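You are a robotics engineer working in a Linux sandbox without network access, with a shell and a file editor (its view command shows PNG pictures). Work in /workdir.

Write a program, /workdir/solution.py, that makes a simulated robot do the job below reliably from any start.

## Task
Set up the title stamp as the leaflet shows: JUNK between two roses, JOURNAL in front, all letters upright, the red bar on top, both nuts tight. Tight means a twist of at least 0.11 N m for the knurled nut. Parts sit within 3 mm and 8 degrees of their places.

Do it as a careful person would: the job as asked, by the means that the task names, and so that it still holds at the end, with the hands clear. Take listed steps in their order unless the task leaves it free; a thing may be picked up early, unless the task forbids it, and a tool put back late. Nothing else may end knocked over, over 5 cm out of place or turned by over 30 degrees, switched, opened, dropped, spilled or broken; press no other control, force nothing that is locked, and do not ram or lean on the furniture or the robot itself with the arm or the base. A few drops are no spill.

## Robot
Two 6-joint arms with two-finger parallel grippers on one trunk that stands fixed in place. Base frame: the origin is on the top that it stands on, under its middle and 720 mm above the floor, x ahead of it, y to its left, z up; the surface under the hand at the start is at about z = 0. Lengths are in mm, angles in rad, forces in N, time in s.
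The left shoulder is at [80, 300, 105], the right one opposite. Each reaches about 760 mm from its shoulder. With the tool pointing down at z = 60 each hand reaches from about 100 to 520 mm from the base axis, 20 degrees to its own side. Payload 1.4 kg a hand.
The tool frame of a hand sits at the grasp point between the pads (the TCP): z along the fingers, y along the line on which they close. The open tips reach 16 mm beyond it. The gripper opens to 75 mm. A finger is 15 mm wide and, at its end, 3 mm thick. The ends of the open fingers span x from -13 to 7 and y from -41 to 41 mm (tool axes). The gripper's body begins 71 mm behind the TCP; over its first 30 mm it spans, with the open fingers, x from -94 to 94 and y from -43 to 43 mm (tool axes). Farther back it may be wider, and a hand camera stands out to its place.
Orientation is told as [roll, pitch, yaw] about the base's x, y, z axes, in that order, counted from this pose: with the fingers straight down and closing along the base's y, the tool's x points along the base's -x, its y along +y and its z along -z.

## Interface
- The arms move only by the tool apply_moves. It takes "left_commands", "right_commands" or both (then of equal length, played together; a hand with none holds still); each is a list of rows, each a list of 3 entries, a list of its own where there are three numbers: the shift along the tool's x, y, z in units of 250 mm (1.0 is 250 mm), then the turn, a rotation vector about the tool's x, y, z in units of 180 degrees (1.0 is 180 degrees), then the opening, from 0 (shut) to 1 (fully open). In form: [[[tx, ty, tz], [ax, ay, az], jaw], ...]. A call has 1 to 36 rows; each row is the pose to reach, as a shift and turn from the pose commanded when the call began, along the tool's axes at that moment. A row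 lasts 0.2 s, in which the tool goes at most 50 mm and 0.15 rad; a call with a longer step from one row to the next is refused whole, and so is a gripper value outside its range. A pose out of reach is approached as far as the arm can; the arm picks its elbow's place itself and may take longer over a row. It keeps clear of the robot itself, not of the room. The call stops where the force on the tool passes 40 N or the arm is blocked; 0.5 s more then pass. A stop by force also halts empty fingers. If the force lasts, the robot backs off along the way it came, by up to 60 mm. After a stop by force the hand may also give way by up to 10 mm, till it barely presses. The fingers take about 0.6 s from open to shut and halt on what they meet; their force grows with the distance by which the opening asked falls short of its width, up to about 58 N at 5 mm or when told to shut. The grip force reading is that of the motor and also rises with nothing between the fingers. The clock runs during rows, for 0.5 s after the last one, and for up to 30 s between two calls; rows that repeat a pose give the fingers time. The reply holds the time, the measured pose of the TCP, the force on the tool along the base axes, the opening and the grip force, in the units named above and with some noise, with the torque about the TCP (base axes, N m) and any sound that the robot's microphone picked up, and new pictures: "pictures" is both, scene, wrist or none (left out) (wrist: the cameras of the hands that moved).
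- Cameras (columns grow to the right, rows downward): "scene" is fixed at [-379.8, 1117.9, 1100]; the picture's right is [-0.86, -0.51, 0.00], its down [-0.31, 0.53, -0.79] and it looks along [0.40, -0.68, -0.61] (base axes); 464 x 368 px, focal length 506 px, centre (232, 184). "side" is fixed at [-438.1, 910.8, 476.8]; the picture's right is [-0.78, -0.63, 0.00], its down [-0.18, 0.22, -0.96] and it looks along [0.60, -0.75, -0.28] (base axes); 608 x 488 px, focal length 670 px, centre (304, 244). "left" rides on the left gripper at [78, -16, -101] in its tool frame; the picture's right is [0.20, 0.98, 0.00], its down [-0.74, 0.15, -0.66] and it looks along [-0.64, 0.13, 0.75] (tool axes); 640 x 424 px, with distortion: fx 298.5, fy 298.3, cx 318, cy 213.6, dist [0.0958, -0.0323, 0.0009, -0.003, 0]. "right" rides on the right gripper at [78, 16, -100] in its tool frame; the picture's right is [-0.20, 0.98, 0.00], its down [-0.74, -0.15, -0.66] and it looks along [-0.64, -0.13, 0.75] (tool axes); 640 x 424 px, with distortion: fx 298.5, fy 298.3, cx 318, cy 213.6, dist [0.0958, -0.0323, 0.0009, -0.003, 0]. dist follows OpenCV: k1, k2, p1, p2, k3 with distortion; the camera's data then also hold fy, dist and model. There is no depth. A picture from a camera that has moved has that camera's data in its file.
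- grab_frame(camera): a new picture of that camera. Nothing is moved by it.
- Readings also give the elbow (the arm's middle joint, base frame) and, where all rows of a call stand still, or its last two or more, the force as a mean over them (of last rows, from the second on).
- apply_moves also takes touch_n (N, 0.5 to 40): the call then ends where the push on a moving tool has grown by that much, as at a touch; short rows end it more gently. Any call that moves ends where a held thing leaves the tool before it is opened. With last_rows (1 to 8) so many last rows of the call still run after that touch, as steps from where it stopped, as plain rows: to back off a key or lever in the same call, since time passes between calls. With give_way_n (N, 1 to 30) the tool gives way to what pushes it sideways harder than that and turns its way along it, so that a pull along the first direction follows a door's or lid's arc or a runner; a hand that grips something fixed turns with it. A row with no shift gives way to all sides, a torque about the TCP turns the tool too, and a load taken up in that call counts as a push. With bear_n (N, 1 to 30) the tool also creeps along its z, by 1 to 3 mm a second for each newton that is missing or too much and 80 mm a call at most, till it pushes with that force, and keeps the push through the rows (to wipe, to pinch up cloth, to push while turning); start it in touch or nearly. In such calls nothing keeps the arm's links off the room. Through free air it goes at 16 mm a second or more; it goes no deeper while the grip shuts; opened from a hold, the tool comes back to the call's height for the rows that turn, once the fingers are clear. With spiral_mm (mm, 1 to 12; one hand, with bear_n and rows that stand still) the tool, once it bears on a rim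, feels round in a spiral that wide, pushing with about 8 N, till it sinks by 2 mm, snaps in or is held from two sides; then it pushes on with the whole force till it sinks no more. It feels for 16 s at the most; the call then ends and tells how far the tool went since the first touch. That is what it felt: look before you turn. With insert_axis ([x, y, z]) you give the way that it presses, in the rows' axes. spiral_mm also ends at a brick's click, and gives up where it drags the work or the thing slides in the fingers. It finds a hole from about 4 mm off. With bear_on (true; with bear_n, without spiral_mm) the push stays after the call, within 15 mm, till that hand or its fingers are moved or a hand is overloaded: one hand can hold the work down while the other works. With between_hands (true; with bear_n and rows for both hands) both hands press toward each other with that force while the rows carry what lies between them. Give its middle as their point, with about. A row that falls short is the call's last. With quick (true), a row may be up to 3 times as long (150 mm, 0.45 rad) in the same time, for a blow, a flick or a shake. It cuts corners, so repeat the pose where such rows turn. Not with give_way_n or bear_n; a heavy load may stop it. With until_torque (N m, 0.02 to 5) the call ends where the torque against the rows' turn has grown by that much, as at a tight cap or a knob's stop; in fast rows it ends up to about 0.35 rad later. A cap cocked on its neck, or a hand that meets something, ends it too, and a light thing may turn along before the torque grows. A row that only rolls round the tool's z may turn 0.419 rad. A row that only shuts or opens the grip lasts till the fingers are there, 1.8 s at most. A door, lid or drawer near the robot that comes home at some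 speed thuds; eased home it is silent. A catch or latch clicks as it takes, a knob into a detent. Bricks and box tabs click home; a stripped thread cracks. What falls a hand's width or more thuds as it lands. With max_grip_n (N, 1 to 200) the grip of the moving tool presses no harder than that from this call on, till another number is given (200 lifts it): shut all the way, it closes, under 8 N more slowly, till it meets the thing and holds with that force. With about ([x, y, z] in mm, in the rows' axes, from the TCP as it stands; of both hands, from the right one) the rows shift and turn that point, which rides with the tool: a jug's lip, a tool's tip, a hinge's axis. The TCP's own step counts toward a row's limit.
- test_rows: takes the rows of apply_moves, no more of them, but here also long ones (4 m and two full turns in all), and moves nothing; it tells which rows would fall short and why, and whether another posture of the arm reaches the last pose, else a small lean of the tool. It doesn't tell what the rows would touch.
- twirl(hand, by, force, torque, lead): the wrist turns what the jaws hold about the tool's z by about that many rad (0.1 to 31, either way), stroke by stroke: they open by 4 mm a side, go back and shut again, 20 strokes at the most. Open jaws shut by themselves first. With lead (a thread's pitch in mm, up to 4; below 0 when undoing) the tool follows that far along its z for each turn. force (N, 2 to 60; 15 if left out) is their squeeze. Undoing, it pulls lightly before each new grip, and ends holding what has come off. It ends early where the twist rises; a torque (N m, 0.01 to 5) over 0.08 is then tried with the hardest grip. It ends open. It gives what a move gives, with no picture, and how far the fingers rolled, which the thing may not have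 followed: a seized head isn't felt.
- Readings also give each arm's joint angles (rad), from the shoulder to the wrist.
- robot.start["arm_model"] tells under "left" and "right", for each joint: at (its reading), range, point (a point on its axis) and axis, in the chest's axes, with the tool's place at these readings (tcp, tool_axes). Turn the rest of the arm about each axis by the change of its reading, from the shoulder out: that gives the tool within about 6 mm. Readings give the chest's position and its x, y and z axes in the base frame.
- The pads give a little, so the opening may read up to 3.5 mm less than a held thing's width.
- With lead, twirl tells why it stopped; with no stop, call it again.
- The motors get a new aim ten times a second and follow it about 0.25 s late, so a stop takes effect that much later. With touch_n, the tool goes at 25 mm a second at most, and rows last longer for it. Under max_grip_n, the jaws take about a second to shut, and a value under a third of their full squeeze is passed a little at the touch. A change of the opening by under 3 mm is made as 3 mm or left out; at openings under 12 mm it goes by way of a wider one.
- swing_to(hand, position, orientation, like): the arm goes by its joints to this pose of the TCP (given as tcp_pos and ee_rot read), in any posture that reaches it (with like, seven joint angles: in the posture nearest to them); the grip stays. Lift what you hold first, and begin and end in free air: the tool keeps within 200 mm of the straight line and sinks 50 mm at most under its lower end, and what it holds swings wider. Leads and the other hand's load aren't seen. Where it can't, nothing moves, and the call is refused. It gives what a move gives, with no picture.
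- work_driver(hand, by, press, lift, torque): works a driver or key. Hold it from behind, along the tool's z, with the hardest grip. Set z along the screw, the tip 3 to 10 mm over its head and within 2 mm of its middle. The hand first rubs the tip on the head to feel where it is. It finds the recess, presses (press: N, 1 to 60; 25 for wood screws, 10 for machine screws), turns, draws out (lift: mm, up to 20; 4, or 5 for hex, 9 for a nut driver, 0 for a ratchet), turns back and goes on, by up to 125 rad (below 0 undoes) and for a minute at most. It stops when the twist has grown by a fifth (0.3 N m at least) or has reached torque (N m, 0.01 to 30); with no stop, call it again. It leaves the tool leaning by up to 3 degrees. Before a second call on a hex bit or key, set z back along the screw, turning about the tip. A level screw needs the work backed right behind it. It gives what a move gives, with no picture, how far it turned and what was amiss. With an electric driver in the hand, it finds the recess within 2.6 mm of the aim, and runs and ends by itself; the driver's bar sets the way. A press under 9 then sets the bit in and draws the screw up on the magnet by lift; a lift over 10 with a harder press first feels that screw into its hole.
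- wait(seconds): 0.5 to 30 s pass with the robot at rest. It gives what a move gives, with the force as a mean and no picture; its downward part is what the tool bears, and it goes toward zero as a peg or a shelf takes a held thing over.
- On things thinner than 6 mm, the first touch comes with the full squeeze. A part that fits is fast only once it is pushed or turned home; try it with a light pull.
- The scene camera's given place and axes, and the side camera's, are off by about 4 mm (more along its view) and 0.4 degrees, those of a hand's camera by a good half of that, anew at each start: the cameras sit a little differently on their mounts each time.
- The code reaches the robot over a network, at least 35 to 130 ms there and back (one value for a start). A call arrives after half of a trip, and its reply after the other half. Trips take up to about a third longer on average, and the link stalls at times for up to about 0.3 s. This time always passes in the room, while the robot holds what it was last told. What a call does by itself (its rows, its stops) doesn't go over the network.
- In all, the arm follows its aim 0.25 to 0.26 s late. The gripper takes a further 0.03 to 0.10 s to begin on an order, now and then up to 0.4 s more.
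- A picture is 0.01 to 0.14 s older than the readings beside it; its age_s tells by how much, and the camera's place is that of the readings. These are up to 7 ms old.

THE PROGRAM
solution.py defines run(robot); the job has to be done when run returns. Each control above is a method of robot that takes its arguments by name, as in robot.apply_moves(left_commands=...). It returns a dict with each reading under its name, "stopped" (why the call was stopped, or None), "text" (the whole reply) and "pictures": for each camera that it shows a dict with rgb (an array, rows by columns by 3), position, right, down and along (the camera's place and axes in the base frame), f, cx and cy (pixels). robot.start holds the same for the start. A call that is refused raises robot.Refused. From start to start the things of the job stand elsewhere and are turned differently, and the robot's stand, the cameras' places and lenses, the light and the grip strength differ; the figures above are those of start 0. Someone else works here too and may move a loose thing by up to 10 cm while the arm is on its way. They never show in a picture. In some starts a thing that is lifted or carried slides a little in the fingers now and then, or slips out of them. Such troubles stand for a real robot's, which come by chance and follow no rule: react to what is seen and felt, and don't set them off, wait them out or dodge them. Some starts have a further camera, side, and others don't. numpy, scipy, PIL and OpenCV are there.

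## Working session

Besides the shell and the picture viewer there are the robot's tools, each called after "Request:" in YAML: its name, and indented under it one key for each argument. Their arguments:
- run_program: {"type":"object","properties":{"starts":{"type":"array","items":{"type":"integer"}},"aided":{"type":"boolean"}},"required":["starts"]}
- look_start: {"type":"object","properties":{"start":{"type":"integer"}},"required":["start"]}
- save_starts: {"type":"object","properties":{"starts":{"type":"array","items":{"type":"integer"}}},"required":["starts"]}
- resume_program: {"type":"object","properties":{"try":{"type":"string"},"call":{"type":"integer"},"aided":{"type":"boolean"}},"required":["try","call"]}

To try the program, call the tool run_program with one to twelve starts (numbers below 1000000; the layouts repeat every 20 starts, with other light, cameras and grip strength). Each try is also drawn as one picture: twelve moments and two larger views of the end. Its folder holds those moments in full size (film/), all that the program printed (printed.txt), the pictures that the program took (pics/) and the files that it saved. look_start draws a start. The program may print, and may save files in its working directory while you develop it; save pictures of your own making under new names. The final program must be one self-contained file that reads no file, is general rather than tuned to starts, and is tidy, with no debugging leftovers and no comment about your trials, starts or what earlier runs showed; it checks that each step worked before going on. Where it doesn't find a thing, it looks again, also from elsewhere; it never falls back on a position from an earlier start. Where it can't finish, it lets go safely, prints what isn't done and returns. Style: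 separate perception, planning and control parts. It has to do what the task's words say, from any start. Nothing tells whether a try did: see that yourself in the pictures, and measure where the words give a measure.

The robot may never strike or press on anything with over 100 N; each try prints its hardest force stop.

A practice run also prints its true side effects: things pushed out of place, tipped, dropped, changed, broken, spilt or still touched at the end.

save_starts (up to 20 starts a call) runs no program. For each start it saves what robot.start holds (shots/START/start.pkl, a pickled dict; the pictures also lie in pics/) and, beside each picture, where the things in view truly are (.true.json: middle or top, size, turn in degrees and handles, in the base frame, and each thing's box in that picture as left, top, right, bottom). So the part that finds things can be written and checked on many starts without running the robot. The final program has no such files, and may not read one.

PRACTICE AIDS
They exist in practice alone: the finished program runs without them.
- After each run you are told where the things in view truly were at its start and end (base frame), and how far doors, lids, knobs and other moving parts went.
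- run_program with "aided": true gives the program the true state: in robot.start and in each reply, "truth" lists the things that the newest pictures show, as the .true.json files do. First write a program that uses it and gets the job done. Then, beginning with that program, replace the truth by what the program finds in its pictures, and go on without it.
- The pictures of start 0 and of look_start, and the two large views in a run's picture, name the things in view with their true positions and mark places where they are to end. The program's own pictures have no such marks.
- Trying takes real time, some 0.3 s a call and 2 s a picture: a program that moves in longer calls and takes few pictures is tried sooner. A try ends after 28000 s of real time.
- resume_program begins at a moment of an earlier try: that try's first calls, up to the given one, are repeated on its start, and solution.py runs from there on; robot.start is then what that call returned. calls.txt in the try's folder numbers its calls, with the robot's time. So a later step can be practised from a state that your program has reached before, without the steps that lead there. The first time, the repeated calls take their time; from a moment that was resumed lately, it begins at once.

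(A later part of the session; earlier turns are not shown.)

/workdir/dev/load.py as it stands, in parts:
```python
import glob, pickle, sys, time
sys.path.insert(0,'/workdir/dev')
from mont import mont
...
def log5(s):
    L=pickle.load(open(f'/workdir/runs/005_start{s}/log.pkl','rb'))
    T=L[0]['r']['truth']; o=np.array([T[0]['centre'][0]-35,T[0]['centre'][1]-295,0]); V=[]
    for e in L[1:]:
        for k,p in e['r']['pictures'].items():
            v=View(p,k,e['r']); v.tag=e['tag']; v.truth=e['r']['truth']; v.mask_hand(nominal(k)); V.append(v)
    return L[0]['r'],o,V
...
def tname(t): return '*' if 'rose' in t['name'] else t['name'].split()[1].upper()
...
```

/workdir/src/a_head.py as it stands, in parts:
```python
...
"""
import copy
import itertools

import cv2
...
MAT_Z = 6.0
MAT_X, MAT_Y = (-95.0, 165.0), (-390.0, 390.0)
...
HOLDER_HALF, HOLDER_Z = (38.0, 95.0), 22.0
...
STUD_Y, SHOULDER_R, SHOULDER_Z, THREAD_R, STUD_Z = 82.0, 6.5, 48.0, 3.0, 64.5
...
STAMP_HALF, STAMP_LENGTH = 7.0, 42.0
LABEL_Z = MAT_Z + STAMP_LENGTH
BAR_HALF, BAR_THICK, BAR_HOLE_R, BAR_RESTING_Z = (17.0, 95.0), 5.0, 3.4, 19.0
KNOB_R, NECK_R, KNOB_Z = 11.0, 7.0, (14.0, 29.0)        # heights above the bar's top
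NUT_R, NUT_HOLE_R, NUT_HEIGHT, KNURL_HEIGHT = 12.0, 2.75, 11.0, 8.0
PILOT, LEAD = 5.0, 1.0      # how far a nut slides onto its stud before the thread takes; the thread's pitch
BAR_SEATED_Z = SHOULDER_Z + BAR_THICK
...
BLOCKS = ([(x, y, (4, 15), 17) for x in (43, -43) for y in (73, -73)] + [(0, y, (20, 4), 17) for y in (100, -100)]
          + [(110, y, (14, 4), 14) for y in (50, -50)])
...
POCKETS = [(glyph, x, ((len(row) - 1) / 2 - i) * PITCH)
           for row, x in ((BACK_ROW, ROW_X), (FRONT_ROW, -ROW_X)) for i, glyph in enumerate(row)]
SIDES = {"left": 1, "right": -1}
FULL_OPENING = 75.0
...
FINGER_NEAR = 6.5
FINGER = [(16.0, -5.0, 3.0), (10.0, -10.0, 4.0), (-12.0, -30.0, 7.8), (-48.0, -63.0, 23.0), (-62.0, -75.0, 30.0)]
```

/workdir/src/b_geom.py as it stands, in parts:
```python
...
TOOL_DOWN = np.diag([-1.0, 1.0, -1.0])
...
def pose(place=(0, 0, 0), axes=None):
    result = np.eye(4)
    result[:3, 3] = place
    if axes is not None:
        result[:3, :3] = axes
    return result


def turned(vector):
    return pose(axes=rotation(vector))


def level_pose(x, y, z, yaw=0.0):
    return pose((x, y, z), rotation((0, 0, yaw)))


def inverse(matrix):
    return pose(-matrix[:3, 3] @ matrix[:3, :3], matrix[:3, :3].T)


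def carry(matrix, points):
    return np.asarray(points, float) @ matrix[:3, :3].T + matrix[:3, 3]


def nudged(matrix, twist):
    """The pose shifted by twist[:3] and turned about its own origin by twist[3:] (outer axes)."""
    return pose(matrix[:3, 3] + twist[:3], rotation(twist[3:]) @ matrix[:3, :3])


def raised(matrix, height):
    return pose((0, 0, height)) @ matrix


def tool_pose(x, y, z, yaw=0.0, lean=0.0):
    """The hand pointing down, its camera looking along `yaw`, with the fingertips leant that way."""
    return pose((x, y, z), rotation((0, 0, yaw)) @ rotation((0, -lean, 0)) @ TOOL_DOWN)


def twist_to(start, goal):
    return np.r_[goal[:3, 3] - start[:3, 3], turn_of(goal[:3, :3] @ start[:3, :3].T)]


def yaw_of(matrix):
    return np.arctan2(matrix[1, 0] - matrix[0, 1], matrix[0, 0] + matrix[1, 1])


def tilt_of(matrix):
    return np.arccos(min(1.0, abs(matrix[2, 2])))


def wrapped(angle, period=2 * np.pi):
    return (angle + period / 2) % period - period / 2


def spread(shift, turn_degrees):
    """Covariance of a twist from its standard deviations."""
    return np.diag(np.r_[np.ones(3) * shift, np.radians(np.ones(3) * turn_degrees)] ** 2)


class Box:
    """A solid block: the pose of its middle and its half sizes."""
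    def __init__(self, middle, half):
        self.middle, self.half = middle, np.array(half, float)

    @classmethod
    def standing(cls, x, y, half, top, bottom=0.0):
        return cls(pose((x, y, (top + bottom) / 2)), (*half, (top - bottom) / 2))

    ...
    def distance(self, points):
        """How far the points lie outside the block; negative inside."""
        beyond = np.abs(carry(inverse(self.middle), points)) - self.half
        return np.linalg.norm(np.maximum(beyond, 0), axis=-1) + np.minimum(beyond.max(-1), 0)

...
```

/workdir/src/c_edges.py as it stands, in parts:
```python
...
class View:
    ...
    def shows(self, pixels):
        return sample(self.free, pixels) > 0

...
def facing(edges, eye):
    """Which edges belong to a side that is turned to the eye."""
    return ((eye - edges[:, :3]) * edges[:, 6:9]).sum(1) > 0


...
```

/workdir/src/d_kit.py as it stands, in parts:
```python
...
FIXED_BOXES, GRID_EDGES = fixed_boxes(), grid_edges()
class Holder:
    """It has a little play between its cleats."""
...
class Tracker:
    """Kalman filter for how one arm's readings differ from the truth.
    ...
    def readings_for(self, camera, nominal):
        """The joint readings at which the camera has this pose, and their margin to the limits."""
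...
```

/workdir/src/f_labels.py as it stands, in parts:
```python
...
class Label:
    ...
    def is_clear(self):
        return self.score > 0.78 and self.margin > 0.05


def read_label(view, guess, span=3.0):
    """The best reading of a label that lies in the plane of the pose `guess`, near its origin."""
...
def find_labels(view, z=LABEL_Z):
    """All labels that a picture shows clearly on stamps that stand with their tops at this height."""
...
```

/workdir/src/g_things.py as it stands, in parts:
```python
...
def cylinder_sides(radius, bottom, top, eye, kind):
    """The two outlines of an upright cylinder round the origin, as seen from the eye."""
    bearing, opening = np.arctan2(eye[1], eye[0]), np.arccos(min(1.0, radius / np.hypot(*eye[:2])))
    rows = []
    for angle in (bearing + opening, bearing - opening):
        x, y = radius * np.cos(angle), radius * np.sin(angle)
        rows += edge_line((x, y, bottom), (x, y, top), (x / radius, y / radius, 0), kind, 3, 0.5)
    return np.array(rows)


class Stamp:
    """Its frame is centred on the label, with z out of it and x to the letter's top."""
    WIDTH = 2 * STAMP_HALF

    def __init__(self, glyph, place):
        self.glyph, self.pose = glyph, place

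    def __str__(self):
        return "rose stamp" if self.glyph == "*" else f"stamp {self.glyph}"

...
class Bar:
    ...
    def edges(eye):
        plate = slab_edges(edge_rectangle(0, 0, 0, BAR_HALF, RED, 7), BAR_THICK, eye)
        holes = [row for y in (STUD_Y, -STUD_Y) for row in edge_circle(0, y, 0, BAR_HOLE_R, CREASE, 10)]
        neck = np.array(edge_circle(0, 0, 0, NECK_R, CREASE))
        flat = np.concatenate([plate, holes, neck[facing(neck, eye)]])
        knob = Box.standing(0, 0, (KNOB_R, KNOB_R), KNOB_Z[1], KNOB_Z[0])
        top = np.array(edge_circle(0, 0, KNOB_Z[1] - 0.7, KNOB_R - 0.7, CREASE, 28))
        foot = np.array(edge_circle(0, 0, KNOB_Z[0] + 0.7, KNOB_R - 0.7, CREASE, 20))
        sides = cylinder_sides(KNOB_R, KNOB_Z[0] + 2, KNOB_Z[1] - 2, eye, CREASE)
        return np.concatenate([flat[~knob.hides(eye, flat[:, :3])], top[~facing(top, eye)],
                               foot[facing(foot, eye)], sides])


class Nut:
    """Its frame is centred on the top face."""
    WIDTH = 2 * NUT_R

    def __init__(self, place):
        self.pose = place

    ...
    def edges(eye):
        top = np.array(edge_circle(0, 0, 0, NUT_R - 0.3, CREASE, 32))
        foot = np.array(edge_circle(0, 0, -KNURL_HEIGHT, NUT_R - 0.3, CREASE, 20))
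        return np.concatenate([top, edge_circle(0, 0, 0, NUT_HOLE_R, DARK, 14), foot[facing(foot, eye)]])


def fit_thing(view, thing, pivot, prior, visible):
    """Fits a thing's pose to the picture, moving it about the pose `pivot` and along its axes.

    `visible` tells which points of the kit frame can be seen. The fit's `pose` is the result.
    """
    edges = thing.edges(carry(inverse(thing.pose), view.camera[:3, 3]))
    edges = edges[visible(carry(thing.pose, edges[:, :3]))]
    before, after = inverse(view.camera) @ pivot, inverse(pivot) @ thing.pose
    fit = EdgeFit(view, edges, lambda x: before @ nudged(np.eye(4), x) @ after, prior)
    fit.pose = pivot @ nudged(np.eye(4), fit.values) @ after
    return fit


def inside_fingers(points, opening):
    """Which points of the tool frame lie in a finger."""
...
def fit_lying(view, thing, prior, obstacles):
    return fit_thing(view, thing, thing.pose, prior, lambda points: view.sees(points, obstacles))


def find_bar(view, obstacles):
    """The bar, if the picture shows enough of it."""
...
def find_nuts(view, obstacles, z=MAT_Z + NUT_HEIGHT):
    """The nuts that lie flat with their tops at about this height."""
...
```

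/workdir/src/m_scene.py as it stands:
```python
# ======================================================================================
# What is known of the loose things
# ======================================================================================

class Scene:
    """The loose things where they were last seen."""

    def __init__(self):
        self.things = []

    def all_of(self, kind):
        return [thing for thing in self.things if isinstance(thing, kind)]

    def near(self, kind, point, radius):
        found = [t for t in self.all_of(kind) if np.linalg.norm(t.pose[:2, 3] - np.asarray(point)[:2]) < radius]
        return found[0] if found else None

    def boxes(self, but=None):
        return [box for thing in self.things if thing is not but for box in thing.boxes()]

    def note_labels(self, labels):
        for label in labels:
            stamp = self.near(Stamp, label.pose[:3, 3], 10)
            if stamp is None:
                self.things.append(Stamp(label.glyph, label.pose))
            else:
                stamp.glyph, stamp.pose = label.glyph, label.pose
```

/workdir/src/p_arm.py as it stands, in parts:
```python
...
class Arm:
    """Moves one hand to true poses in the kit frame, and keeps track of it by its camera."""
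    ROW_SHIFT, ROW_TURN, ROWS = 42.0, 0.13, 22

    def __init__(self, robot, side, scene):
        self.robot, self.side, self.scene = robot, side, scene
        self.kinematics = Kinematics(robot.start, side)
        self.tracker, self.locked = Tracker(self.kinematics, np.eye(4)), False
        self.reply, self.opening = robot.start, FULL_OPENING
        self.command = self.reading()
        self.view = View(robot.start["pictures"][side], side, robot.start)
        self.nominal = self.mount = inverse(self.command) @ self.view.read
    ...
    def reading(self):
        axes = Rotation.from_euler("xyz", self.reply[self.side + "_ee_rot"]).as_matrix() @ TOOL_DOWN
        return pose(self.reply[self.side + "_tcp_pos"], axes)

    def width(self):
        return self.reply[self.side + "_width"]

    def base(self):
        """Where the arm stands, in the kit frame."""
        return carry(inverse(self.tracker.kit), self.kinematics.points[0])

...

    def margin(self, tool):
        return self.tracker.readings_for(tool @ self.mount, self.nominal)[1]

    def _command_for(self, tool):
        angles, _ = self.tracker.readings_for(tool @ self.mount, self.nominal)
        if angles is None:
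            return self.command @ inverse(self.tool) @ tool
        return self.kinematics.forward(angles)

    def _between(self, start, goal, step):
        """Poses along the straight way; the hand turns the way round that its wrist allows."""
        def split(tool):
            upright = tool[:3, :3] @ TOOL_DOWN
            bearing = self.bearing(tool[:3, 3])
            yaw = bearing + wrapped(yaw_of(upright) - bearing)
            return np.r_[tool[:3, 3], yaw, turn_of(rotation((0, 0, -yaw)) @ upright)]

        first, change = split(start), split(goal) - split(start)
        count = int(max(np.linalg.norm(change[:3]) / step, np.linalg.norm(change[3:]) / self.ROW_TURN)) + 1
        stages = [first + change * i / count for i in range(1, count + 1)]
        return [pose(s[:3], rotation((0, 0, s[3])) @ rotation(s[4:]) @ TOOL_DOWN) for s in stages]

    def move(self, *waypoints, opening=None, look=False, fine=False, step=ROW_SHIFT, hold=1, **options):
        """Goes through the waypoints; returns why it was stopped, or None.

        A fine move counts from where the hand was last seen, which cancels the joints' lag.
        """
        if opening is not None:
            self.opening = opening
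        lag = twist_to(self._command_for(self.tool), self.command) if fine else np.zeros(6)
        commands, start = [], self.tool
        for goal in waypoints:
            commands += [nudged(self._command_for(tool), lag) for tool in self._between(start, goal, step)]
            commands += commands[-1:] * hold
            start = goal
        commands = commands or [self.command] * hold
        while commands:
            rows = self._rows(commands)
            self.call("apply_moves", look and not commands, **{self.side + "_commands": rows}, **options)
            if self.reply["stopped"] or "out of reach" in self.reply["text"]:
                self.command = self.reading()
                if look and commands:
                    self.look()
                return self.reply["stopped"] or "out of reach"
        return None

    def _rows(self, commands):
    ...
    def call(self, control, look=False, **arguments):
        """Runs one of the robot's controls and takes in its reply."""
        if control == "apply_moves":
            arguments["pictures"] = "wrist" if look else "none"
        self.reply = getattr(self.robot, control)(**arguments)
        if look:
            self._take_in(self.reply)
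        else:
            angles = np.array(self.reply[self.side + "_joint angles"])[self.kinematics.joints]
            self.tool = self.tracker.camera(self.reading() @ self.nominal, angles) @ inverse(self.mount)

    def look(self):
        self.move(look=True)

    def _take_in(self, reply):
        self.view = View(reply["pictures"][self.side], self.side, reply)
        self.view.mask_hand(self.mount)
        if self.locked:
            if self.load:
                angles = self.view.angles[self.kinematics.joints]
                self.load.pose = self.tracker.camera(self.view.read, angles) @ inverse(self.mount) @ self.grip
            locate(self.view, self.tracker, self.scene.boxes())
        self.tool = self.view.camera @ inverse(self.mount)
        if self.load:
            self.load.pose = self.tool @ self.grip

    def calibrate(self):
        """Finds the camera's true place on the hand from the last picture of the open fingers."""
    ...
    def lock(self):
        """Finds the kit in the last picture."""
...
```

View /tmp/a.png

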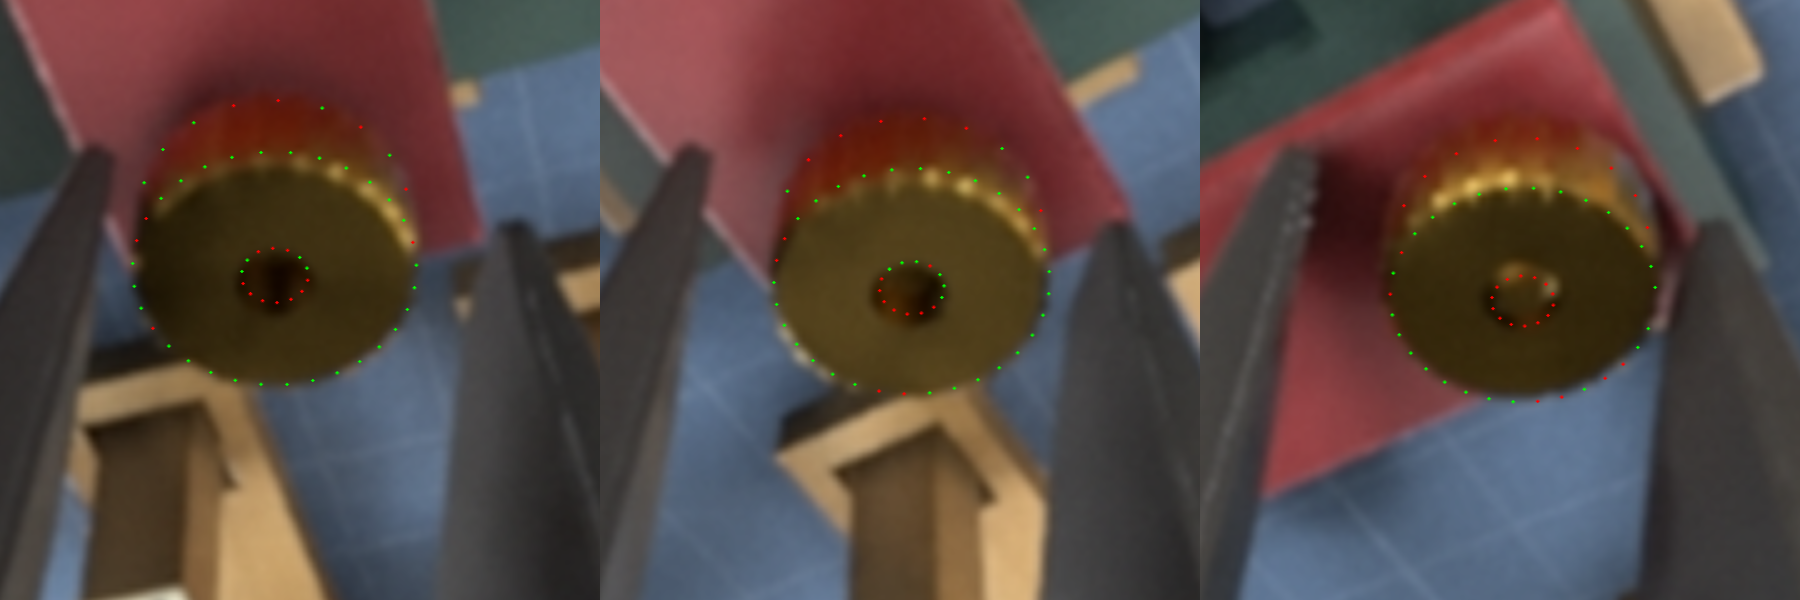

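```bash
cd /workdir && python3 - <<'E'
def sub(path, old, new, n=1):
    s=open(path).read(); assert s.count(old)>=1, (path, old); open(path,'w').write(s.replace(old,new) if n==0 else s.replace(old,new,n))
g='src/g_things.py'
sub(g,'NUT_R - 0.3','NUT_R - 0.05',0)
sub(g,'''        return np.array(rows)


class Bar:''','''        return np.array(rows)

    def locate(self, view, obstacles):
        """Corrects the pose from a picture; False if the stamp isn't about where it was."""
        label = read_label(view, self.pose, span=5.0)
        if not label.is_clear() or label.glyph != self.glyph:
            return False
        self.pose = label.pose if self.glyph != "*" else nearest_turn(label.pose, self.pose, 4)
        return True


class Bar:''')
sub(g,'''                               foot[facing(foot, eye)], sides])
''','''                               foot[facing(foot, eye)], sides])

    def locate(self, view, obstacles):
        fit = fit_lying(view, self, spread(2.5, (1.5, 4, 1.2)), obstacles)
        if fit.count < 45 or fit.support < 0.6:
            return False
        self.pose = fit.pose
        return True
''')
sub(g,'''foot[facing(foot, eye)]])


def fit_thing''','''foot[facing(foot, eye)]])

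    def locate(self, view, obstacles):
        fit = fit_lying(view, self, spread((2, 2, 0.3), 0.1), obstacles)
        if fit.count < 26 or fit.support < 0.55:
            return False
        self.pose = fit.pose
        return True


def nearest_turn(place, like, turns):
    """Of the equal poses of a thing that looks the same at so many turns, the one nearest to `like`."""
    yaw = yaw_of(inverse(place) @ like)
    return place @ level_pose(0, 0, 0, yaw - wrapped(yaw, 2 * np.pi / turns))


def fit_thing''')
sub('src/m_scene.py','''        self.things = []
''','''        self.holder, self.things = Holder(), []
''')
s=open('src/m_scene.py').read()
s=s[:s.index('    def note_labels')]+'''    def obstacles(self, but=None):
        return FIXED_BOXES + self.boxes(but)

    def forget(self, thing):
        self.things.remove(thing)

    def note(self, thing):
        """Enters a thing that has just been seen, in place of what was thought to be there."""
        known = self.near(type(thing), thing.pose[:3, 3], np.inf if isinstance(thing, Bar) else 10)
        if known:
            known.__dict__.update(thing.__dict__)
        else:
            self.things.append(thing)

    def take_in(self, view):
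        """Enters all that a picture shows."""
        if not view.fitted:
            return
        for label in find_labels(view):
            self.note(Stamp(label.glyph, label.pose))
        for nut in find_nuts(view, self.obstacles()):
            self.note(nut)
        bar = find_bar(view, FIXED_BOXES + [box for stamp in self.all_of(Stamp) for box in stamp.boxes()])
        if bar:
            self.note(bar)

    def locate(self, thing, view):
        return thing.locate(view, self.obstacles(but=thing))

    def locate_holder(self, view):
        fit = fit_lying(view, self.holder, spread((0.4, 0.4, 0.001), (0.001, 0.001, 0.2)), self.obstacles())
        if fit.count >= 25 and fit.support > 0.5:
            self.holder.pose = fit.pose


'''
open('src/m_scene.py','w').write(s)

p='src/p_arm.py'
sub(p,'''    def margin(self, tool):
        return self.tracker.readings_for(tool @ self.mount, self.nominal)[1]
''','''    def roll_of(self, tool):
        """How far the wrist is turned from its middle."""
        return wrapped(yaw_of(tool[:3, :3] @ TOOL_DOWN) - self.bearing(tool[:3, 3]))

    def margin(self, tool):
        return self.tracker.readings_for(tool @ self.mount, self.nominal)[1]

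    def reaches(self, tool):
        return self.margin(tool) > 0.04

    def holds(self, thing):
        return -4 < self.width() - thing.WIDTH < 3
''')
sub(p,'def _between(','def between(')
sub(p,'self._between(','self.between(')
sub(p,'''        lag = twist_to(self._command_for(self.tool), self.command) if fine else np.zeros(6)
''','''        lag = np.clip(twist_to(self._command_for(self.tool), self.command), -self.MOST_LAG, self.MOST_LAG) * fine
''')
sub(p,'''    ROW_SHIFT, ROW_TURN, ROWS = 42.0, 0.13, 22
''','''    ROW_SHIFT, ROW_TURN, ROW_ROLL, ROWS = 42.0, 0.13, 0.41, 22
    MOST_LAG = np.array([5, 5, 5, 0.025, 0.025, 0.025])
''')
sub(p,'''            if self.reply["stopped"] or "out of reach" in self.reply["text"]:
                self.command = self.reading()
                if look and commands:
                    self.look()
                return self.reply["stopped"] or "out of reach"
        return None
''','''            stopped = self.reply["stopped"]
            if stopped:
                if look and commands:
                    self.look()
                return stopped
        return None

    def roll(self, angle, step=ROW_ROLL, look=False, **options):
        """Turns the hand about its own axis, clockwise from above; returns why it was stopped, or None."""
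        angles = np.linspace(0, angle, int(abs(angle) / step) + 2)[1:]
        rows = [[[0, 0, 0], [0, 0, float(part / np.pi)], float(self.opening / FULL_OPENING)] for part in angles]
        self.command = self.command @ turned((0, 0, angle))
        self.call("apply_moves", look, **{self.side + "_commands": rows}, **options)
        return self.reply["stopped"]
''')
sub(p,'''        self.reply = getattr(self.robot, control)(**arguments)
''','''        self.reply = getattr(self.robot, control)(**arguments)
        if self.reply["stopped"] or "bear_n" in arguments:
            self.command = self.reading()
''')
sub(p,'locate(self.view, self.tracker, self.scene.boxes())','locate(self.view, self.tracker, self.scene.holder, self.scene.boxes())')
E
cat > src/n_plan.py <<'E'
# ======================================================================================
# Planning: grasps, routes and places to look from
# ======================================================================================

CARRY_Z = LABEL_Z + 8.0         # nothing of the hand or its load travels lower than this
GROUND = [Box.standing(np.mean(MAT_X), 0, (np.ptp(MAT_X) / 2, MAT_Y[1]), MAT_Z, -50),
          Box.standing(0, 0, (900, 900), 0, -50)] + [Box.standing(*block) for block in BLOCKS]


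class Handling:
    """How one kind of thing is taken and set down.

    grasps: the tool's poses in the thing's frame, each with a cost.
    grip: the squeeze. room, slack: how much wider than the thing the hand opens to take it, to let it go.
    lift: how far it is raised straight up. marks: the points of it that have to meet their places.
    """

    def __init__(self, grasps, grip, room, slack, lift, marks):
        self.grasps, self.grip, self.room, self.slack, self.lift = grasps, grip, room, slack, lift
        self.marks = np.array(marks, float)


def grasps_at(point, pads, yaws, leans, yaw_cost=lambda yaw: 0.0):
    """Grasps that bring one of some points of the pads to a point of the thing."""
    return [(tool_pose(*point, yaw, np.radians(lean)) @ pose(-np.array(pad)), abs(lean) / 6 + yaw_cost(yaw))
            for pad, yaw, lean in itertools.product(pads, np.arange(yaws) * 2 * np.pi / yaws, leans)]


HANDLING = {
    Stamp: Handling(grasps_at((0, 0, -5), [(-2, 0, 11), (-3.5, 0, 11), (-5, 0, 11)], 4, (0, 8, 16)),
                    grip=30, room=16, slack=6, lift=50, marks=[(0, 0, -STAMP_LENGTH)]),
    Bar: Handling(grasps_at((0, 0, np.mean(KNOB_Z)), [(-2, 0, 7)], 8, (0, 10, 20, -10, -20),
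                            yaw_cost=lambda yaw: 8 * abs(np.sin(yaw))),
                  grip=40, room=16, slack=12, lift=25, marks=[(0, y, -BAR_THICK) for y in (STUD_Y, -STUD_Y)]),
    Nut: Handling(grasps_at((0, 0, -KNURL_HEIGHT / 2), [(0, 0, 12)], 12, (0, 10)),
                  grip=30, room=14, slack=10, lift=25, marks=[(0, 0, -NUT_HEIGHT)]),
}


class Seat:
    """A place for a thing: its poses there (all equally good), given in the frame of `on` or of the kit.

    depth: how far the thing goes in below the rim. play: how far off it may be at the rim.
    """

    def __init__(self, place, turns=1, depth=0.0, play=2.0, on=None):
        self.places = [place @ level_pose(0, 0, 0, i * 2 * np.pi / turns) for i in range(turns)]
        self.depth, self.play, self.on = depth, play, on

    def goal(self, index=0):
        return self.places[index] if self.on is None else self.on.pose @ self.places[index]

    def height(self):
        """From how high above its place the thing comes straight down."""
        return self.depth + 10.0


class Pocket(Seat):
    def __init__(self, glyph, x, y, holder):
        super().__init__(pose((x, y, LABEL_Z)), 4 if glyph == "*" else 1, HOLDER_Z - MAT_Z, 0.65, holder)
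        self.glyph = glyph

    def height(self):
        return CARRY_Z - MAT_Z


@functools.lru_cache
def hand_points(opening):
    """Points on the fingers and on the underside of the gripper's body, in the tool frame."""
    heights, far, thick = np.transpose(FINGER[::-1])
    fingers = [(x, sign * (opening / 2 + y), z) for z in np.arange(16, -63, -3.0) for sign in (1, -1)
               for x in np.linspace(np.interp(z, heights, far), FINGER_NEAR, 6)
               for y in (0, np.interp(z, heights, thick))]
    body = itertools.product(np.linspace(-94, 94, 25), np.linspace(-43, 43, 12), [-71])
    camera = itertools.product(np.linspace(55, 105, 6), np.linspace(-45, 45, 10), [-85, -105])
    return np.array(fingers + list(body) + list(camera))


def clearance(points, obstacles, enough=8.0):
    """The least distance between the points and the obstacles, or `enough` if it is more."""
    points = points[points[:, 2] < max(box.top for box in obstacles) + enough]
    if not len(points):
        return enough
    low, high = points.min(0) - enough, points.max(0) + enough
    near = [box for box in obstacles if (box.high > low).all() and (box.low < high).all()]
    return min([enough] + [box.distance(points).min() for box in near])


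def stance_cost(arm, tool, opening, obstacles):
    """How awkward it is for the hand to stand there; infinite where it would touch something."""
    roll = abs(arm.roll_of(tool))
    room = clearance(carry(tool, hand_points(opening)), obstacles, 4.0) if roll < 2.05 else 0.0
    if room < 0.5:
        return np.inf
    return 0.5 * (4 - room) ** 2 + (roll / 1.5) ** 4 + (np.linalg.norm(tool[:2, 3] - arm.base()[:2]) / 380) ** 4


class Transfer:
    """One way for one arm to take a thing to a seat."""

    def __init__(self, cost, arm, thing, grasp, seat, index):
        self.cost, self.arm, self.thing, self.grasp, self.seat, self.index = cost, arm, thing, grasp, seat, index

    def is_in_reach(self):
        pick, put = self.thing.pose @ self.grasp, self.seat.goal(self.index) @ self.grasp
        return all(self.arm.reaches(tool) for tool in
                   (raised(put, self.seat.height()), raised(pick, HANDLING[type(self.thing)].lift), put, pick))


def plan_transfer(arms, thing, seat, obstacles):
    """The best way to take the thing to the seat without setting it down in between, or None."""
    handling, options = HANDLING[type(thing)], []
    for arm, (grasp, cost) in itertools.product(arms, handling.grasps):
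        cost += stance_cost(arm, thing.pose @ grasp, thing.WIDTH + handling.room, obstacles)
        for index in range(len(seat.places) if cost < np.inf else 0):
            tool = seat.goal(index) @ grasp
            at_seat = max(stance_cost(arm, tool, thing.WIDTH + extra, obstacles) for extra in (0, handling.slack))
            options.append(Transfer(cost + at_seat, arm, thing, grasp, seat, index))
    options = sorted((option for option in options if option.cost < np.inf), key=lambda option: option.cost)
    return next((option for option in options if option.is_in_reach()), None)


def plan_relay(arms, thing, seat, obstacles):
    """A way to set the thing down on the mat so that it can then be taken to the seat, or None."""
    height = MAT_Z - min(box.points()[:, 2].min() for box in at_origin(thing).boxes())
    ends = np.array([thing.pose[:2, 3], seat.goal()[:2, 3]])
    spots = sorted(itertools.product((-70.0, 75.0), np.arange(-240.0, 241, 30)),
                   key=lambda spot: np.linalg.norm(ends - spot, axis=1).sum()
                   + 3 * max(np.linalg.norm(arm.base()[:2] - spot) for arm in arms))
    for spot in spots:
        options = []
        for quarter in range(4):
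            moved = at_origin(thing)
            moved.pose = level_pose(*spot, height, quarter * np.pi / 2)
            points = np.concatenate([box.points() for box in moved.boxes()])
            if clearance(points, [box for box in obstacles if box.top > MAT_Z], 15) < 15:
                continue
            first = plan_transfer(arms, thing, Seat(moved.pose), obstacles)
            second = first and plan_transfer(arms, moved, seat, obstacles)
            if second:
                first.cost += second.cost
                options.append(first)
        if options:
            return min(options, key=lambda option: option.cost)
    return None


def at_origin(thing):
    twin = copy.copy(thing)
    twin.pose = np.eye(4)
    return twin


def eased(arm, tool):
    """The pose, with the hand leant away from its arm as far as it takes to reach it."""
    bearing = arm.bearing(tool[:3, 3])
    for lean in np.arange(0, 0.6, 0.05):
        leant = nudged(tool, np.r_[0, 0, 0, lean * np.sin(bearing), -lean * np.cos(bearing), 0])
        if arm.reaches(leant):
            return leant
    return tool


def plan_route(arm, goal, obstacles):
    """Waypoints that lead up, across and down to the goal, clear of everything."""
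    points = hand_points(round(max(arm.opening, arm.width())))
    if arm.load:
        points = np.concatenate([points] + [carry(arm.grip, box.points()) for box in at_origin(arm.load).boxes()])
    for floor in np.arange(CARRY_Z, CARRY_Z + 70, 6):
        ends = [eased(arm, raised(tool, max(0, floor - carry(tool, points)[:, 2].min()))) for tool in (arm.tool, goal)]
        if all(clearance(carry(tool, points), obstacles) > 6 for tool in [ends[0]] + arm.between(*ends, 8)):
            break
    way = [end for end, near in zip(ends, (arm.tool, goal)) if np.linalg.norm(twist_to(end, near)[:3]) > 2]
    return way + [goal]


def plan_look(arms, point, height=125.0, turn=0.0):
    """The arm and the pose from which to look at a point; `turn` gives another side to see it from."""
    arm = min(arms, key=lambda arm: np.linalg.norm(arm.base()[:2] - point[:2]))
    yaw = np.clip(0, arm.bearing(point) - 1.0, arm.bearing(point) + 1.0) + turn
    return arm, eased(arm, tool_pose(point[0] + 15 * np.cos(yaw), point[1] + 15 * np.sin(yaw), height, yaw))


E
cat > src/q_skills.py <<'E'
# ======================================================================================
# Control: taking, seating and screwing
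# ======================================================================================

class Setback(Exception):
    """A step went wrong in a way that looking again and starting it anew may mend."""


class Hands:
    """Both arms; one works while the other keeps out of its way."""
    FIRST_LOOKS = [(270, 110, -0.3), (270, 30, -0.3), (220, 110, -0.6), (330, 110, -0.3), (270, 200, -0.6)]

    def __init__(self, robot, scene):
        self.scene, self.busy = scene, None
        self.arms = [Arm(robot, side, scene) for side in SIDES]

    def find_bearings(self):
        """Has each arm measure its camera's mount and find the kit."""
        for arm in self.arms:
            sign = SIDES[arm.side]
            calibrated = arm.calibrate()
            self.use(arm)
            for x, y, yaw in self.FIRST_LOOKS:
                arm.move(tool_pose(x, sign * y, 150, sign * yaw), opening=0 if calibrated else None, look=True)
                calibrated = calibrated or arm.calibrate()
                if calibrated and arm.lock():
                    break
            else:
                raise Setback(f"the {arm.side} hand's camera doesn't find the holder")

    def use(self, arm):
        busy, self.busy = self.busy, None
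        if busy and busy is not arm:
            home = inverse(busy.tracker.kit) @ tool_pose(215, SIDES[busy.side] * 320, 140)
            busy.move(*plan_route(busy, home, self.scene.obstacles()))
        self.busy = arm

    def travel(self, arm, goal, opening=None):
        self.use(arm)
        if opening is not None:
            arm.opening = opening
        stopped = arm.move(*plan_route(arm, goal, self.scene.obstacles(but=arm.load)), look=True)
        self.check_hold(arm)
        if stopped:
            raise Setback(stopped)

    def look_at(self, point, **options):
        arm, tool = plan_look(self.arms, np.array(point, float), **options)
        self.travel(arm, tool, opening=0)
        return arm.view

    def check_hold(self, arm):
        if arm.load and not arm.holds(arm.load):
            thing, arm.load = arm.load, None
            self.scene.forget(thing)
            raise Setback(f"the {thing} slipped out")

    def take(self, arm, thing, grasp):
        handling = HANDLING[type(thing)]

        def sight():
            if not self.scene.locate(thing, arm.view):
                self.scene.forget(thing)
                raise Setback(f"the {thing} isn't where it was")

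        def approach(height, tolerance, **options):
            for _ in range(4):
                miss = twist_to(arm.tool, raised(thing.pose @ grasp, height))
                if (np.abs(miss) < (tolerance, tolerance, 2 * tolerance, 0.05, 0.05, 0.05)).all():
                    return
                arm.move(raised(thing.pose @ grasp, height), fine=True, look=True, **options)
                sight()
            if np.abs(twist_to(arm.tool, raised(thing.pose @ grasp, height))[:3]).max() > 3 * tolerance:
                raise Setback(f"the hand can't get at the {thing}")

        self.travel(arm, raised(thing.pose @ grasp, 25), opening=thing.WIDTH + handling.room)
        sight()
        approach(25, 3.5)
        approach(0, 1.1, touch_n=10)
        arm.move(opening=0, look=True, max_grip_n=handling.grip)
        if not arm.holds(thing):
            raise Setback(f"the hand missed the {thing}")
        self.scene.locate(thing, arm.view)
        arm.load, arm.grip = thing, inverse(arm.tool) @ thing.pose
        arm.move(raised(arm.tool, handling.lift), fine=True, step=15)
        self.check_hold(arm)

    def review(self, arm):
        """After a move with a load: where the load and the holder now are."""
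        self.check_hold(arm)
        slid = find_slip(arm.view, arm.tool, arm.load, self.scene.obstacles(but=arm.load))
        if slid is not None:
            arm.load.pose, arm.grip = slid, inverse(arm.tool) @ slid
        self.scene.locate_holder(arm.view)

    def seat(self, arm, seat, index):
        """Brings the load over the seat, lets it in and lets go."""
        thing, handling = arm.load, HANDLING[type(arm.load)]

        def tool_at(height):
            return raised(seat.goal(index), height) @ inverse(arm.grip)

        def offsets():
            return carry(thing.pose, handling.marks) - carry(seat.goal(index), handling.marks)

        def go(height, **options):
            stopped = arm.move(tool_at(height), fine=True, look=True, **options)
            self.review(arm)
            return stopped

        def align(height, tolerance, **options):
            for _ in range(7):
                if np.abs(offsets()[:, :2]).max() < tolerance and np.abs(offsets()[:, 2] - height).max() < 2.5:
                    return
                go(height, **options)

        def is_in():
            return offsets()[:, 2].max() < max(seat.depth - 3, 2.0)

        self.travel(arm, tool_at(seat.height()))
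        self.review(arm)
        align(seat.height(), 2.5)
        for attempt in range(5):
            align(seat.depth + 3, seat.play, touch_n=8)
            go(-1, touch_n=8)
            if not is_in() and attempt % 2:
                arm.move(hold=10, look=True, bear_n=4, spiral_mm=3)
                self.review(arm)
            if is_in():
                break
            go(seat.depth + 5)
        else:
            raise Setback(f"the {thing} won't go into its place")
        for _ in range(2):
            if offsets()[:, 2].max() > 2.5:
                go(-1, touch_n=10)
        self.let_go(arm)

    def let_go(self, arm):
        thing, arm.load = arm.load, None
        arm.move(opening=thing.WIDTH + HANDLING[type(thing)].slack, hold=2)
        arm.move(raised(arm.tool, 28), fine=True, look=True, step=15)

    def transfer(self, plan):
        self.take(plan.arm, plan.thing, plan.grasp)
        self.seat(plan.arm, plan.seat, plan.index)
        plan.thing.pose = plan.seat.goal(plan.index)

    def tighten(self, nut, stud_y):
        """Runs a nut that sits on its stud down, stroke by stroke, and tightens it."""
        stroke, down = 3.1, BAR_SEATED_Z + NUT_HEIGHT
        arm = min(self.arms, key=lambda arm: np.linalg.norm(arm.base()[:2] - (0, stud_y)))
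        opening = nut.WIDTH + HANDLING[Nut].slack

        def tool_at(height):
            x, y, _ = carry(self.scene.holder.pose, (0, stud_y, 0))
            return tool_pose(x, y, nut.pose[2, 3] + 8 + height, arm.bearing((x, y)) + stroke / 2)

        def measure():
            self.scene.locate_holder(arm.view)
            nut.pose[:2, 3] = carry(self.scene.holder.pose, (0, stud_y, 0))[:2]
            if not measure_nut(arm.view, nut):
                raise Setback("the nut isn't on its stud")

        def take_hold(force):
            for _ in range(4):
                measure()
                if (np.abs(twist_to(arm.tool, tool_at(0))[:3]) < 1.2).all():
                    break
                arm.move(tool_at(0), fine=True, look=True, touch_n=10)
            arm.move(opening=0, max_grip_n=force)
            if not arm.holds(nut):
                raise Setback("the hand missed the nut")

        def turn_back():
            arm.move(opening=opening)
            arm.roll(arm.roll_of(arm.tool) - stroke / 2, look=True)

        self.travel(arm, tool_at(18), opening=opening)
        for count in range(24):
            take_hold(15)
            if count < 2:
                stopped = arm.roll(stroke, step=0.3, bear_n=3)
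            else:
                stopped = arm.roll(stroke, until_torque=0.12)
            nut.pose[2, 3] = max(down, nut.pose[2, 3] - LEAD * stroke / (2 * np.pi))
            turn_back()
            if stopped and nut.pose[2, 3] < down + 1.5:
                take_hold(30)
                stopped = arm.roll(0.6, step=0.02, until_torque=0.22)
                turn_back()
                if stopped:
                    arm.move(raised(arm.tool, 28), fine=True, look=True)
                    return
        raise Setback("the nut doesn't get tight")


E
cat > src/z_run.py <<'E'
# ======================================================================================
# The job
# ======================================================================================

class Job:
    LOOKS = [(5, 236), (90, 120), (90, 0), (90, -120), (5, -236)]

    def __init__(self, robot):
        self.scene = Scene()
        self.hands = Hands(robot, self.scene)
        self.pockets = [Pocket(*pocket, self.scene.holder) for pocket in POCKETS]

    def survey(self):
        for point in self.LOOKS[::-1]:
            self.scene.take_in(self.hands.look_at(point))

    def in_pocket(self, pocket):
        return self.scene.near(Stamp, pocket.goal()[:3, 3], 5)

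    def carry_to(self, things, seat):
        for _ in range(3):
            obstacles = {thing: GROUND + self.scene.obstacles(but=thing) for thing in things}
            plans = [plan_transfer(self.hands.arms, thing, seat, obstacles[thing]) for thing in things]
            if not any(plans):
                plans = [plan_relay(self.hands.arms, thing, seat, obstacles[thing]) for thing in things]
            if not any(plans):
                raise Setback("no way")
            plan = min(filter(None, plans), key=lambda plan: plan.cost)
            self.hands.transfer(plan)
            if plan.seat is seat:
                return plan
            things = [plan.thing]

    def set_stamp(self, pocket):
        seated = [self.in_pocket(other) for other in self.pockets]
        stamps = [s for s in self.scene.all_of(Stamp) if s.glyph == pocket.glyph and s not in seated]
        plan = self.carry_to(stamps, pocket)
        if not self.scene.locate(plan.thing, plan.arm.view):
            raise Setback("not seen in its pocket")

    def set_bar(self):
        seat = Seat(pose((0, 0, BAR_SEATED_Z)), 2, STUD_Z - SHOULDER_Z, 0.5, self.scene.holder)
        self.carry_to(self.scene.all_of(Bar), seat)

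    def set_nut(self, y):
        seat = Seat(pose((0, y, STUD_Z - PILOT + NUT_HEIGHT)), 12, PILOT, 0.4, self.scene.holder)
        nuts = [nut for nut in self.scene.all_of(Nut) if nut.pose[2, 3] < BAR_SEATED_Z]
        nut = min(nuts, key=lambda nut: abs(nut.pose[1, 3] - y))
        self.carry_to([nut], seat)
        self.hands.tighten(nut, y)

    def do(self):
        self.hands.find_bearings()
        self.survey()
        for pocket in self.pockets:
            self.set_stamp(pocket)
        self.set_bar()
        for y in (STUD_Y, -STUD_Y):
            self.set_nut(y)
        self.hands.use(None)


def run(robot):
    Job(robot).do()
E
cat >> src/g_things.py <<'E'
def find_slip(view, tool, thing, obstacles):
    """The held thing's new pose if the picture shows that it has slid in the fingers, else None."""
    return None


def measure_nut(view, nut):
    """Corrects the height of a nut on its stud; False if it isn't seen there."""
    fit = fit_lying(view, nut, spread((0.3, 0.3, 0.8), 0.1), [])
    if fit.count < 18:
        return False
    nut.pose[2, 3] = fit.pose[2, 3]
    return True


E
python3 - <<'E'
def sub(path, old, new, n=1):
    s=open(path).read(); assert s.count(old)>=1, (path, old); open(path,'w').write(s.replace(old,new) if n==0 else s.replace(old,new,n))
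import os; os.chdir('/workdir')
sub('src/a_head.py','import copy\n','import copy\nimport functools\n')
sub('src/b_geom.py','''        self.middle, self.half = middle, np.array(half, float)
''','''        self.middle, self.half = middle, np.array(half, float)
        reach = np.abs(middle[:3, :3]) @ self.half
        self.low, self.high = middle[:3, 3] - reach, middle[:3, 3] + reach
        self.top = self.high[2]
''')
E
cat > /tmp/t16.py <<'E'
# offline planning test on all holder places
exec(open('/workdir/dev/load.py').read())
exec(open('/workdir/src/z_run.py').read())
class R: pass
for s in map(int,sys.argv[1:]):
    st=pickle.load(open(f'/workdir/shots/{s}/start.pkl','rb')); r=R(); r.start=st
    import json
    T=log5(s)[0]['truth']; o=log5(s)[1]
    job=Job(r)
    for a in job.hands.arms: a.tracker=Tracker(a.kinematics,pose(o)); a.tool=inverse(pose(o))@a.tool
    for t in T:
        c=np.array(t['centre'])-o; yaw=np.radians(t['yaw']+90)
        if 'stamp' in t['name']: job.scene.things.append(Stamp(tname(t),level_pose(c[0],c[1],48,yaw)))
        elif 'bar' in t['name']: job.scene.things.append(Bar(level_pose(c[0],c[1],c[2]-12,yaw)))
        elif 'nut' in t['name']: job.scene.things.append(Nut(level_pose(c[0],c[1],17,0)))
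    print('layout',s,o)
    def transfer(p):
        global t0
        pick=p.thing.pose@p.grasp; put=p.seat.goal(p.index)@p.grasp
        h=HANDLING[type(p.thing)]; p.arm.tool=raised(pick,h.lift); p.arm.load=p.thing; p.arm.grip=inverse(p.grasp); p.arm.opening=14; p.arm.width=lambda:14
        way=plan_route(p.arm,raised(put,p.seat.height()),job.scene.obstacles(but=p.thing)); p.arm.load=None
        print(' ',p.thing,p.arm.side,p.thing.pose[:2,3],'->',p.seat.goal(p.index)[:2,3],'yaw %.0f %.0f lean %.0f cost %.1f'%(np.degrees(yaw_of(pick[:3,:3]@TOOL_DOWN)),np.degrees(yaw_of(put[:3,:3]@TOOL_DOWN)),np.degrees(tilt_of(pick)),p.cost),'x %.1f'%inverse(p.grasp)[0,3],[round(w[2,3]) for w in way],'%.1fs'%(time.time()-t0)); t0=time.time()
        p.thing.pose=p.seat.goal(p.index)
    job.hands.transfer=transfer; job.scene.locate=lambda *a:True; job.hands.tighten=lambda *a:None
    t0=time.time()
    for p in job.pockets: job.set_stamp(p)
    job.set_bar(); job.set_nut(82); job.set_nut(-82)
E
ls shots | head -30; python3 /tmp/t16.py 0 3
```

```text
0
1
10
11
12
13
14
15
16
17
18
19
2
3
4
5
6
7
8
9
layout 0 [275.  30.   0.]
  rose stamp left [ 35. 295.] -> [21.  47.5] yaw 0 0 lean 0 cost 0.8 x -5.0 [104] 0.1s
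  stamp J left [-25. 295.] -> [21.  28.5] yaw -90 -90 lean 0 cost 2.6 x -2.0 [122, 122, 104] 0.1s
  stamp U right [ -25. -295.] -> [-70. -30.] yaw -0 -0 lean 0 cost 2.8 x -5.0 [104, 64] 0.4s
  stamp U left [-70. -30.] -> [21.   9.5] yaw -0 -90 lean 0 cost 1.8 x -2.0 [104] 0.0s
  stamp N left [-25. 195.] -> [21.  -9.5] yaw -0 -90 lean 0 cost 1.1 x -2.0 [122, 122, 104] 0.1s
  stamp K right [  35. -295.] -> [ 21.  -28.5] yaw 90 90 lean 0 cost 3.2 x -5.0 [104] 0.0s
  rose stamp right [ -25. -195.] -> [ 21.  -47.5] yaw 0 90 lean 0 cost 2.1 x -5.0 [122, 122, 104] 0.1s
  stamp J right [ -25. -245.] -> [-21.  57.] yaw 0 0 lean 8 cost 3.4 x -5.7 [103] 0.0s
  stamp O left [-25. 245.] -> [-21.  38.] yaw -90 -90 lean 0 cost 1.5 x -2.0 [104] 0.0s
  stamp U left [ 35. 145.] -> [-70. -30.] yaw -90 0 lean 0 cost 2.7 x -2.0 [122, 122, 64] 0.2s
  stamp U left [-70. -30.] -> [-21.  19.] yaw -90 -90 lean 0 cost 1.2 x -2.0 [104] 0.0s
  stamp R right [  35. -145.] -> [-21.   0.] yaw 90 90 lean 0 cost 2.7 x -5.0 [122, 122, 104] 0.0s
  stamp N left [ 35. 245.] -> [-21. -19.] yaw -0 -90 lean 0 cost 1.0 x -2.0 [122, 122, 104] 0.0s
  stamp A left [-25. 145.] -> [-21. -38.] yaw -90 -90 lean 0 cost 1.3 x -2.0 [104] 0.0s
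  stamp L right [  35. -195.] -> [-21. -57.] yaw 90 90 lean 0 cost 2.3 x -5.0 [122, 122, 104] 0.0s
  pressure bar left [110.   0.] -> [0. 0.] yaw 0 0 lean 0 cost 2.4 x -2.0 [90, 108] 0.0s
  knurled nut left [105. 156.] -> [ 0. 82.] yaw -30 -30 lean 0 cost 1.5 x 0.0 [75, 94] 0.1s
  knurled nut right [ 105. -156.] -> [  0. -82.] yaw 30 60 lean 0 cost 1.9 x 0.0 [75, 94] 0.1s
layout 3 [275. -70.   0.]
  rose stamp right [ -25. -195.] -> [21.  47.5] yaw 0 90 lean 0 cost 0.9 x -5.0 [122, 122, 104] 0.1s
  stamp J right [ -25. -245.] -> [21.  28.5] yaw 90 90 lean 0 cost 3.5 x -5.0 [122, 122, 104] 0.1s
  stamp U right [ 35. 145.] -> [21.   9.5] yaw 0 90 lean 8 cost 4.1 x -5.7 [103] 0.1s
  stamp N left [-25. 195.] -> [21.  -9.5] yaw -0 -90 lean 8 cost 4.3 x -2.7 [122, 122, 104] 0.1s
  stamp K right [  35. -295.] -> [ 21.  -28.5] yaw 90 90 lean 0 cost 4.1 x -5.0 [104] 0.0s
  rose stamp left [ 35. 295.] -> [ 21.  -47.5] yaw 0 -90 lean 16 cost 7.5 x -3.4 [103] 0.1s
  stamp J left [-25. 295.] -> [-21.  57.] yaw 0 0 lean 0 cost 1.2 x -5.0 [104] 0.0s
  stamp O left [-25. 245.] -> [-21.  38.] yaw -90 -90 lean 0 cost 1.5 x -2.0 [104] 0.0s
  stamp U right [ -25. -295.] -> [-70.  60.] yaw -0 -0 lean 0 cost 3.2 x -5.0 [104, 64] 0.2s
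  stamp U left [-70.  60.] -> [-21.  19.] yaw -0 -90 lean 0 cost 2.3 x -2.0 [104] 0.0s
  stamp R right [  35. -145.] -> [-21.   0.] yaw 90 90 lean 0 cost 2.2 x -5.0 [122, 122, 104] 0.0s
  stamp N left [ 35. 245.] -> [-21. -19.] yaw -0 -90 lean 8 cost 4.1 x -2.7 [122, 122, 104] 0.0s
  stamp A right [-25. 145.] -> [-21. -38.] yaw 90 90 lean 8 cost 3.1 x -5.7 [103] 0.0s
  stamp L right [  35. -195.] -> [-21. -57.] yaw 90 90 lean 0 cost 2.5 x -5.0 [122, 122, 104] 0.0s
  pressure bar right [110.   0.] -> [0. 0.] yaw 0 0 lean 0 cost 1.8 x -2.0 [90, 108] 0.0s
  knurled nut left [105. 156.] -> [ 0. 82.] yaw -30 -60 lean 0 cost 2.4 x 0.0 [75, 94] 0.1s
  knurled nut right [ 105. -156.] -> [  0. -82.] yaw 0 30 lean 0 cost 1.3 x 0.0 [75, 94] 0.1s
```

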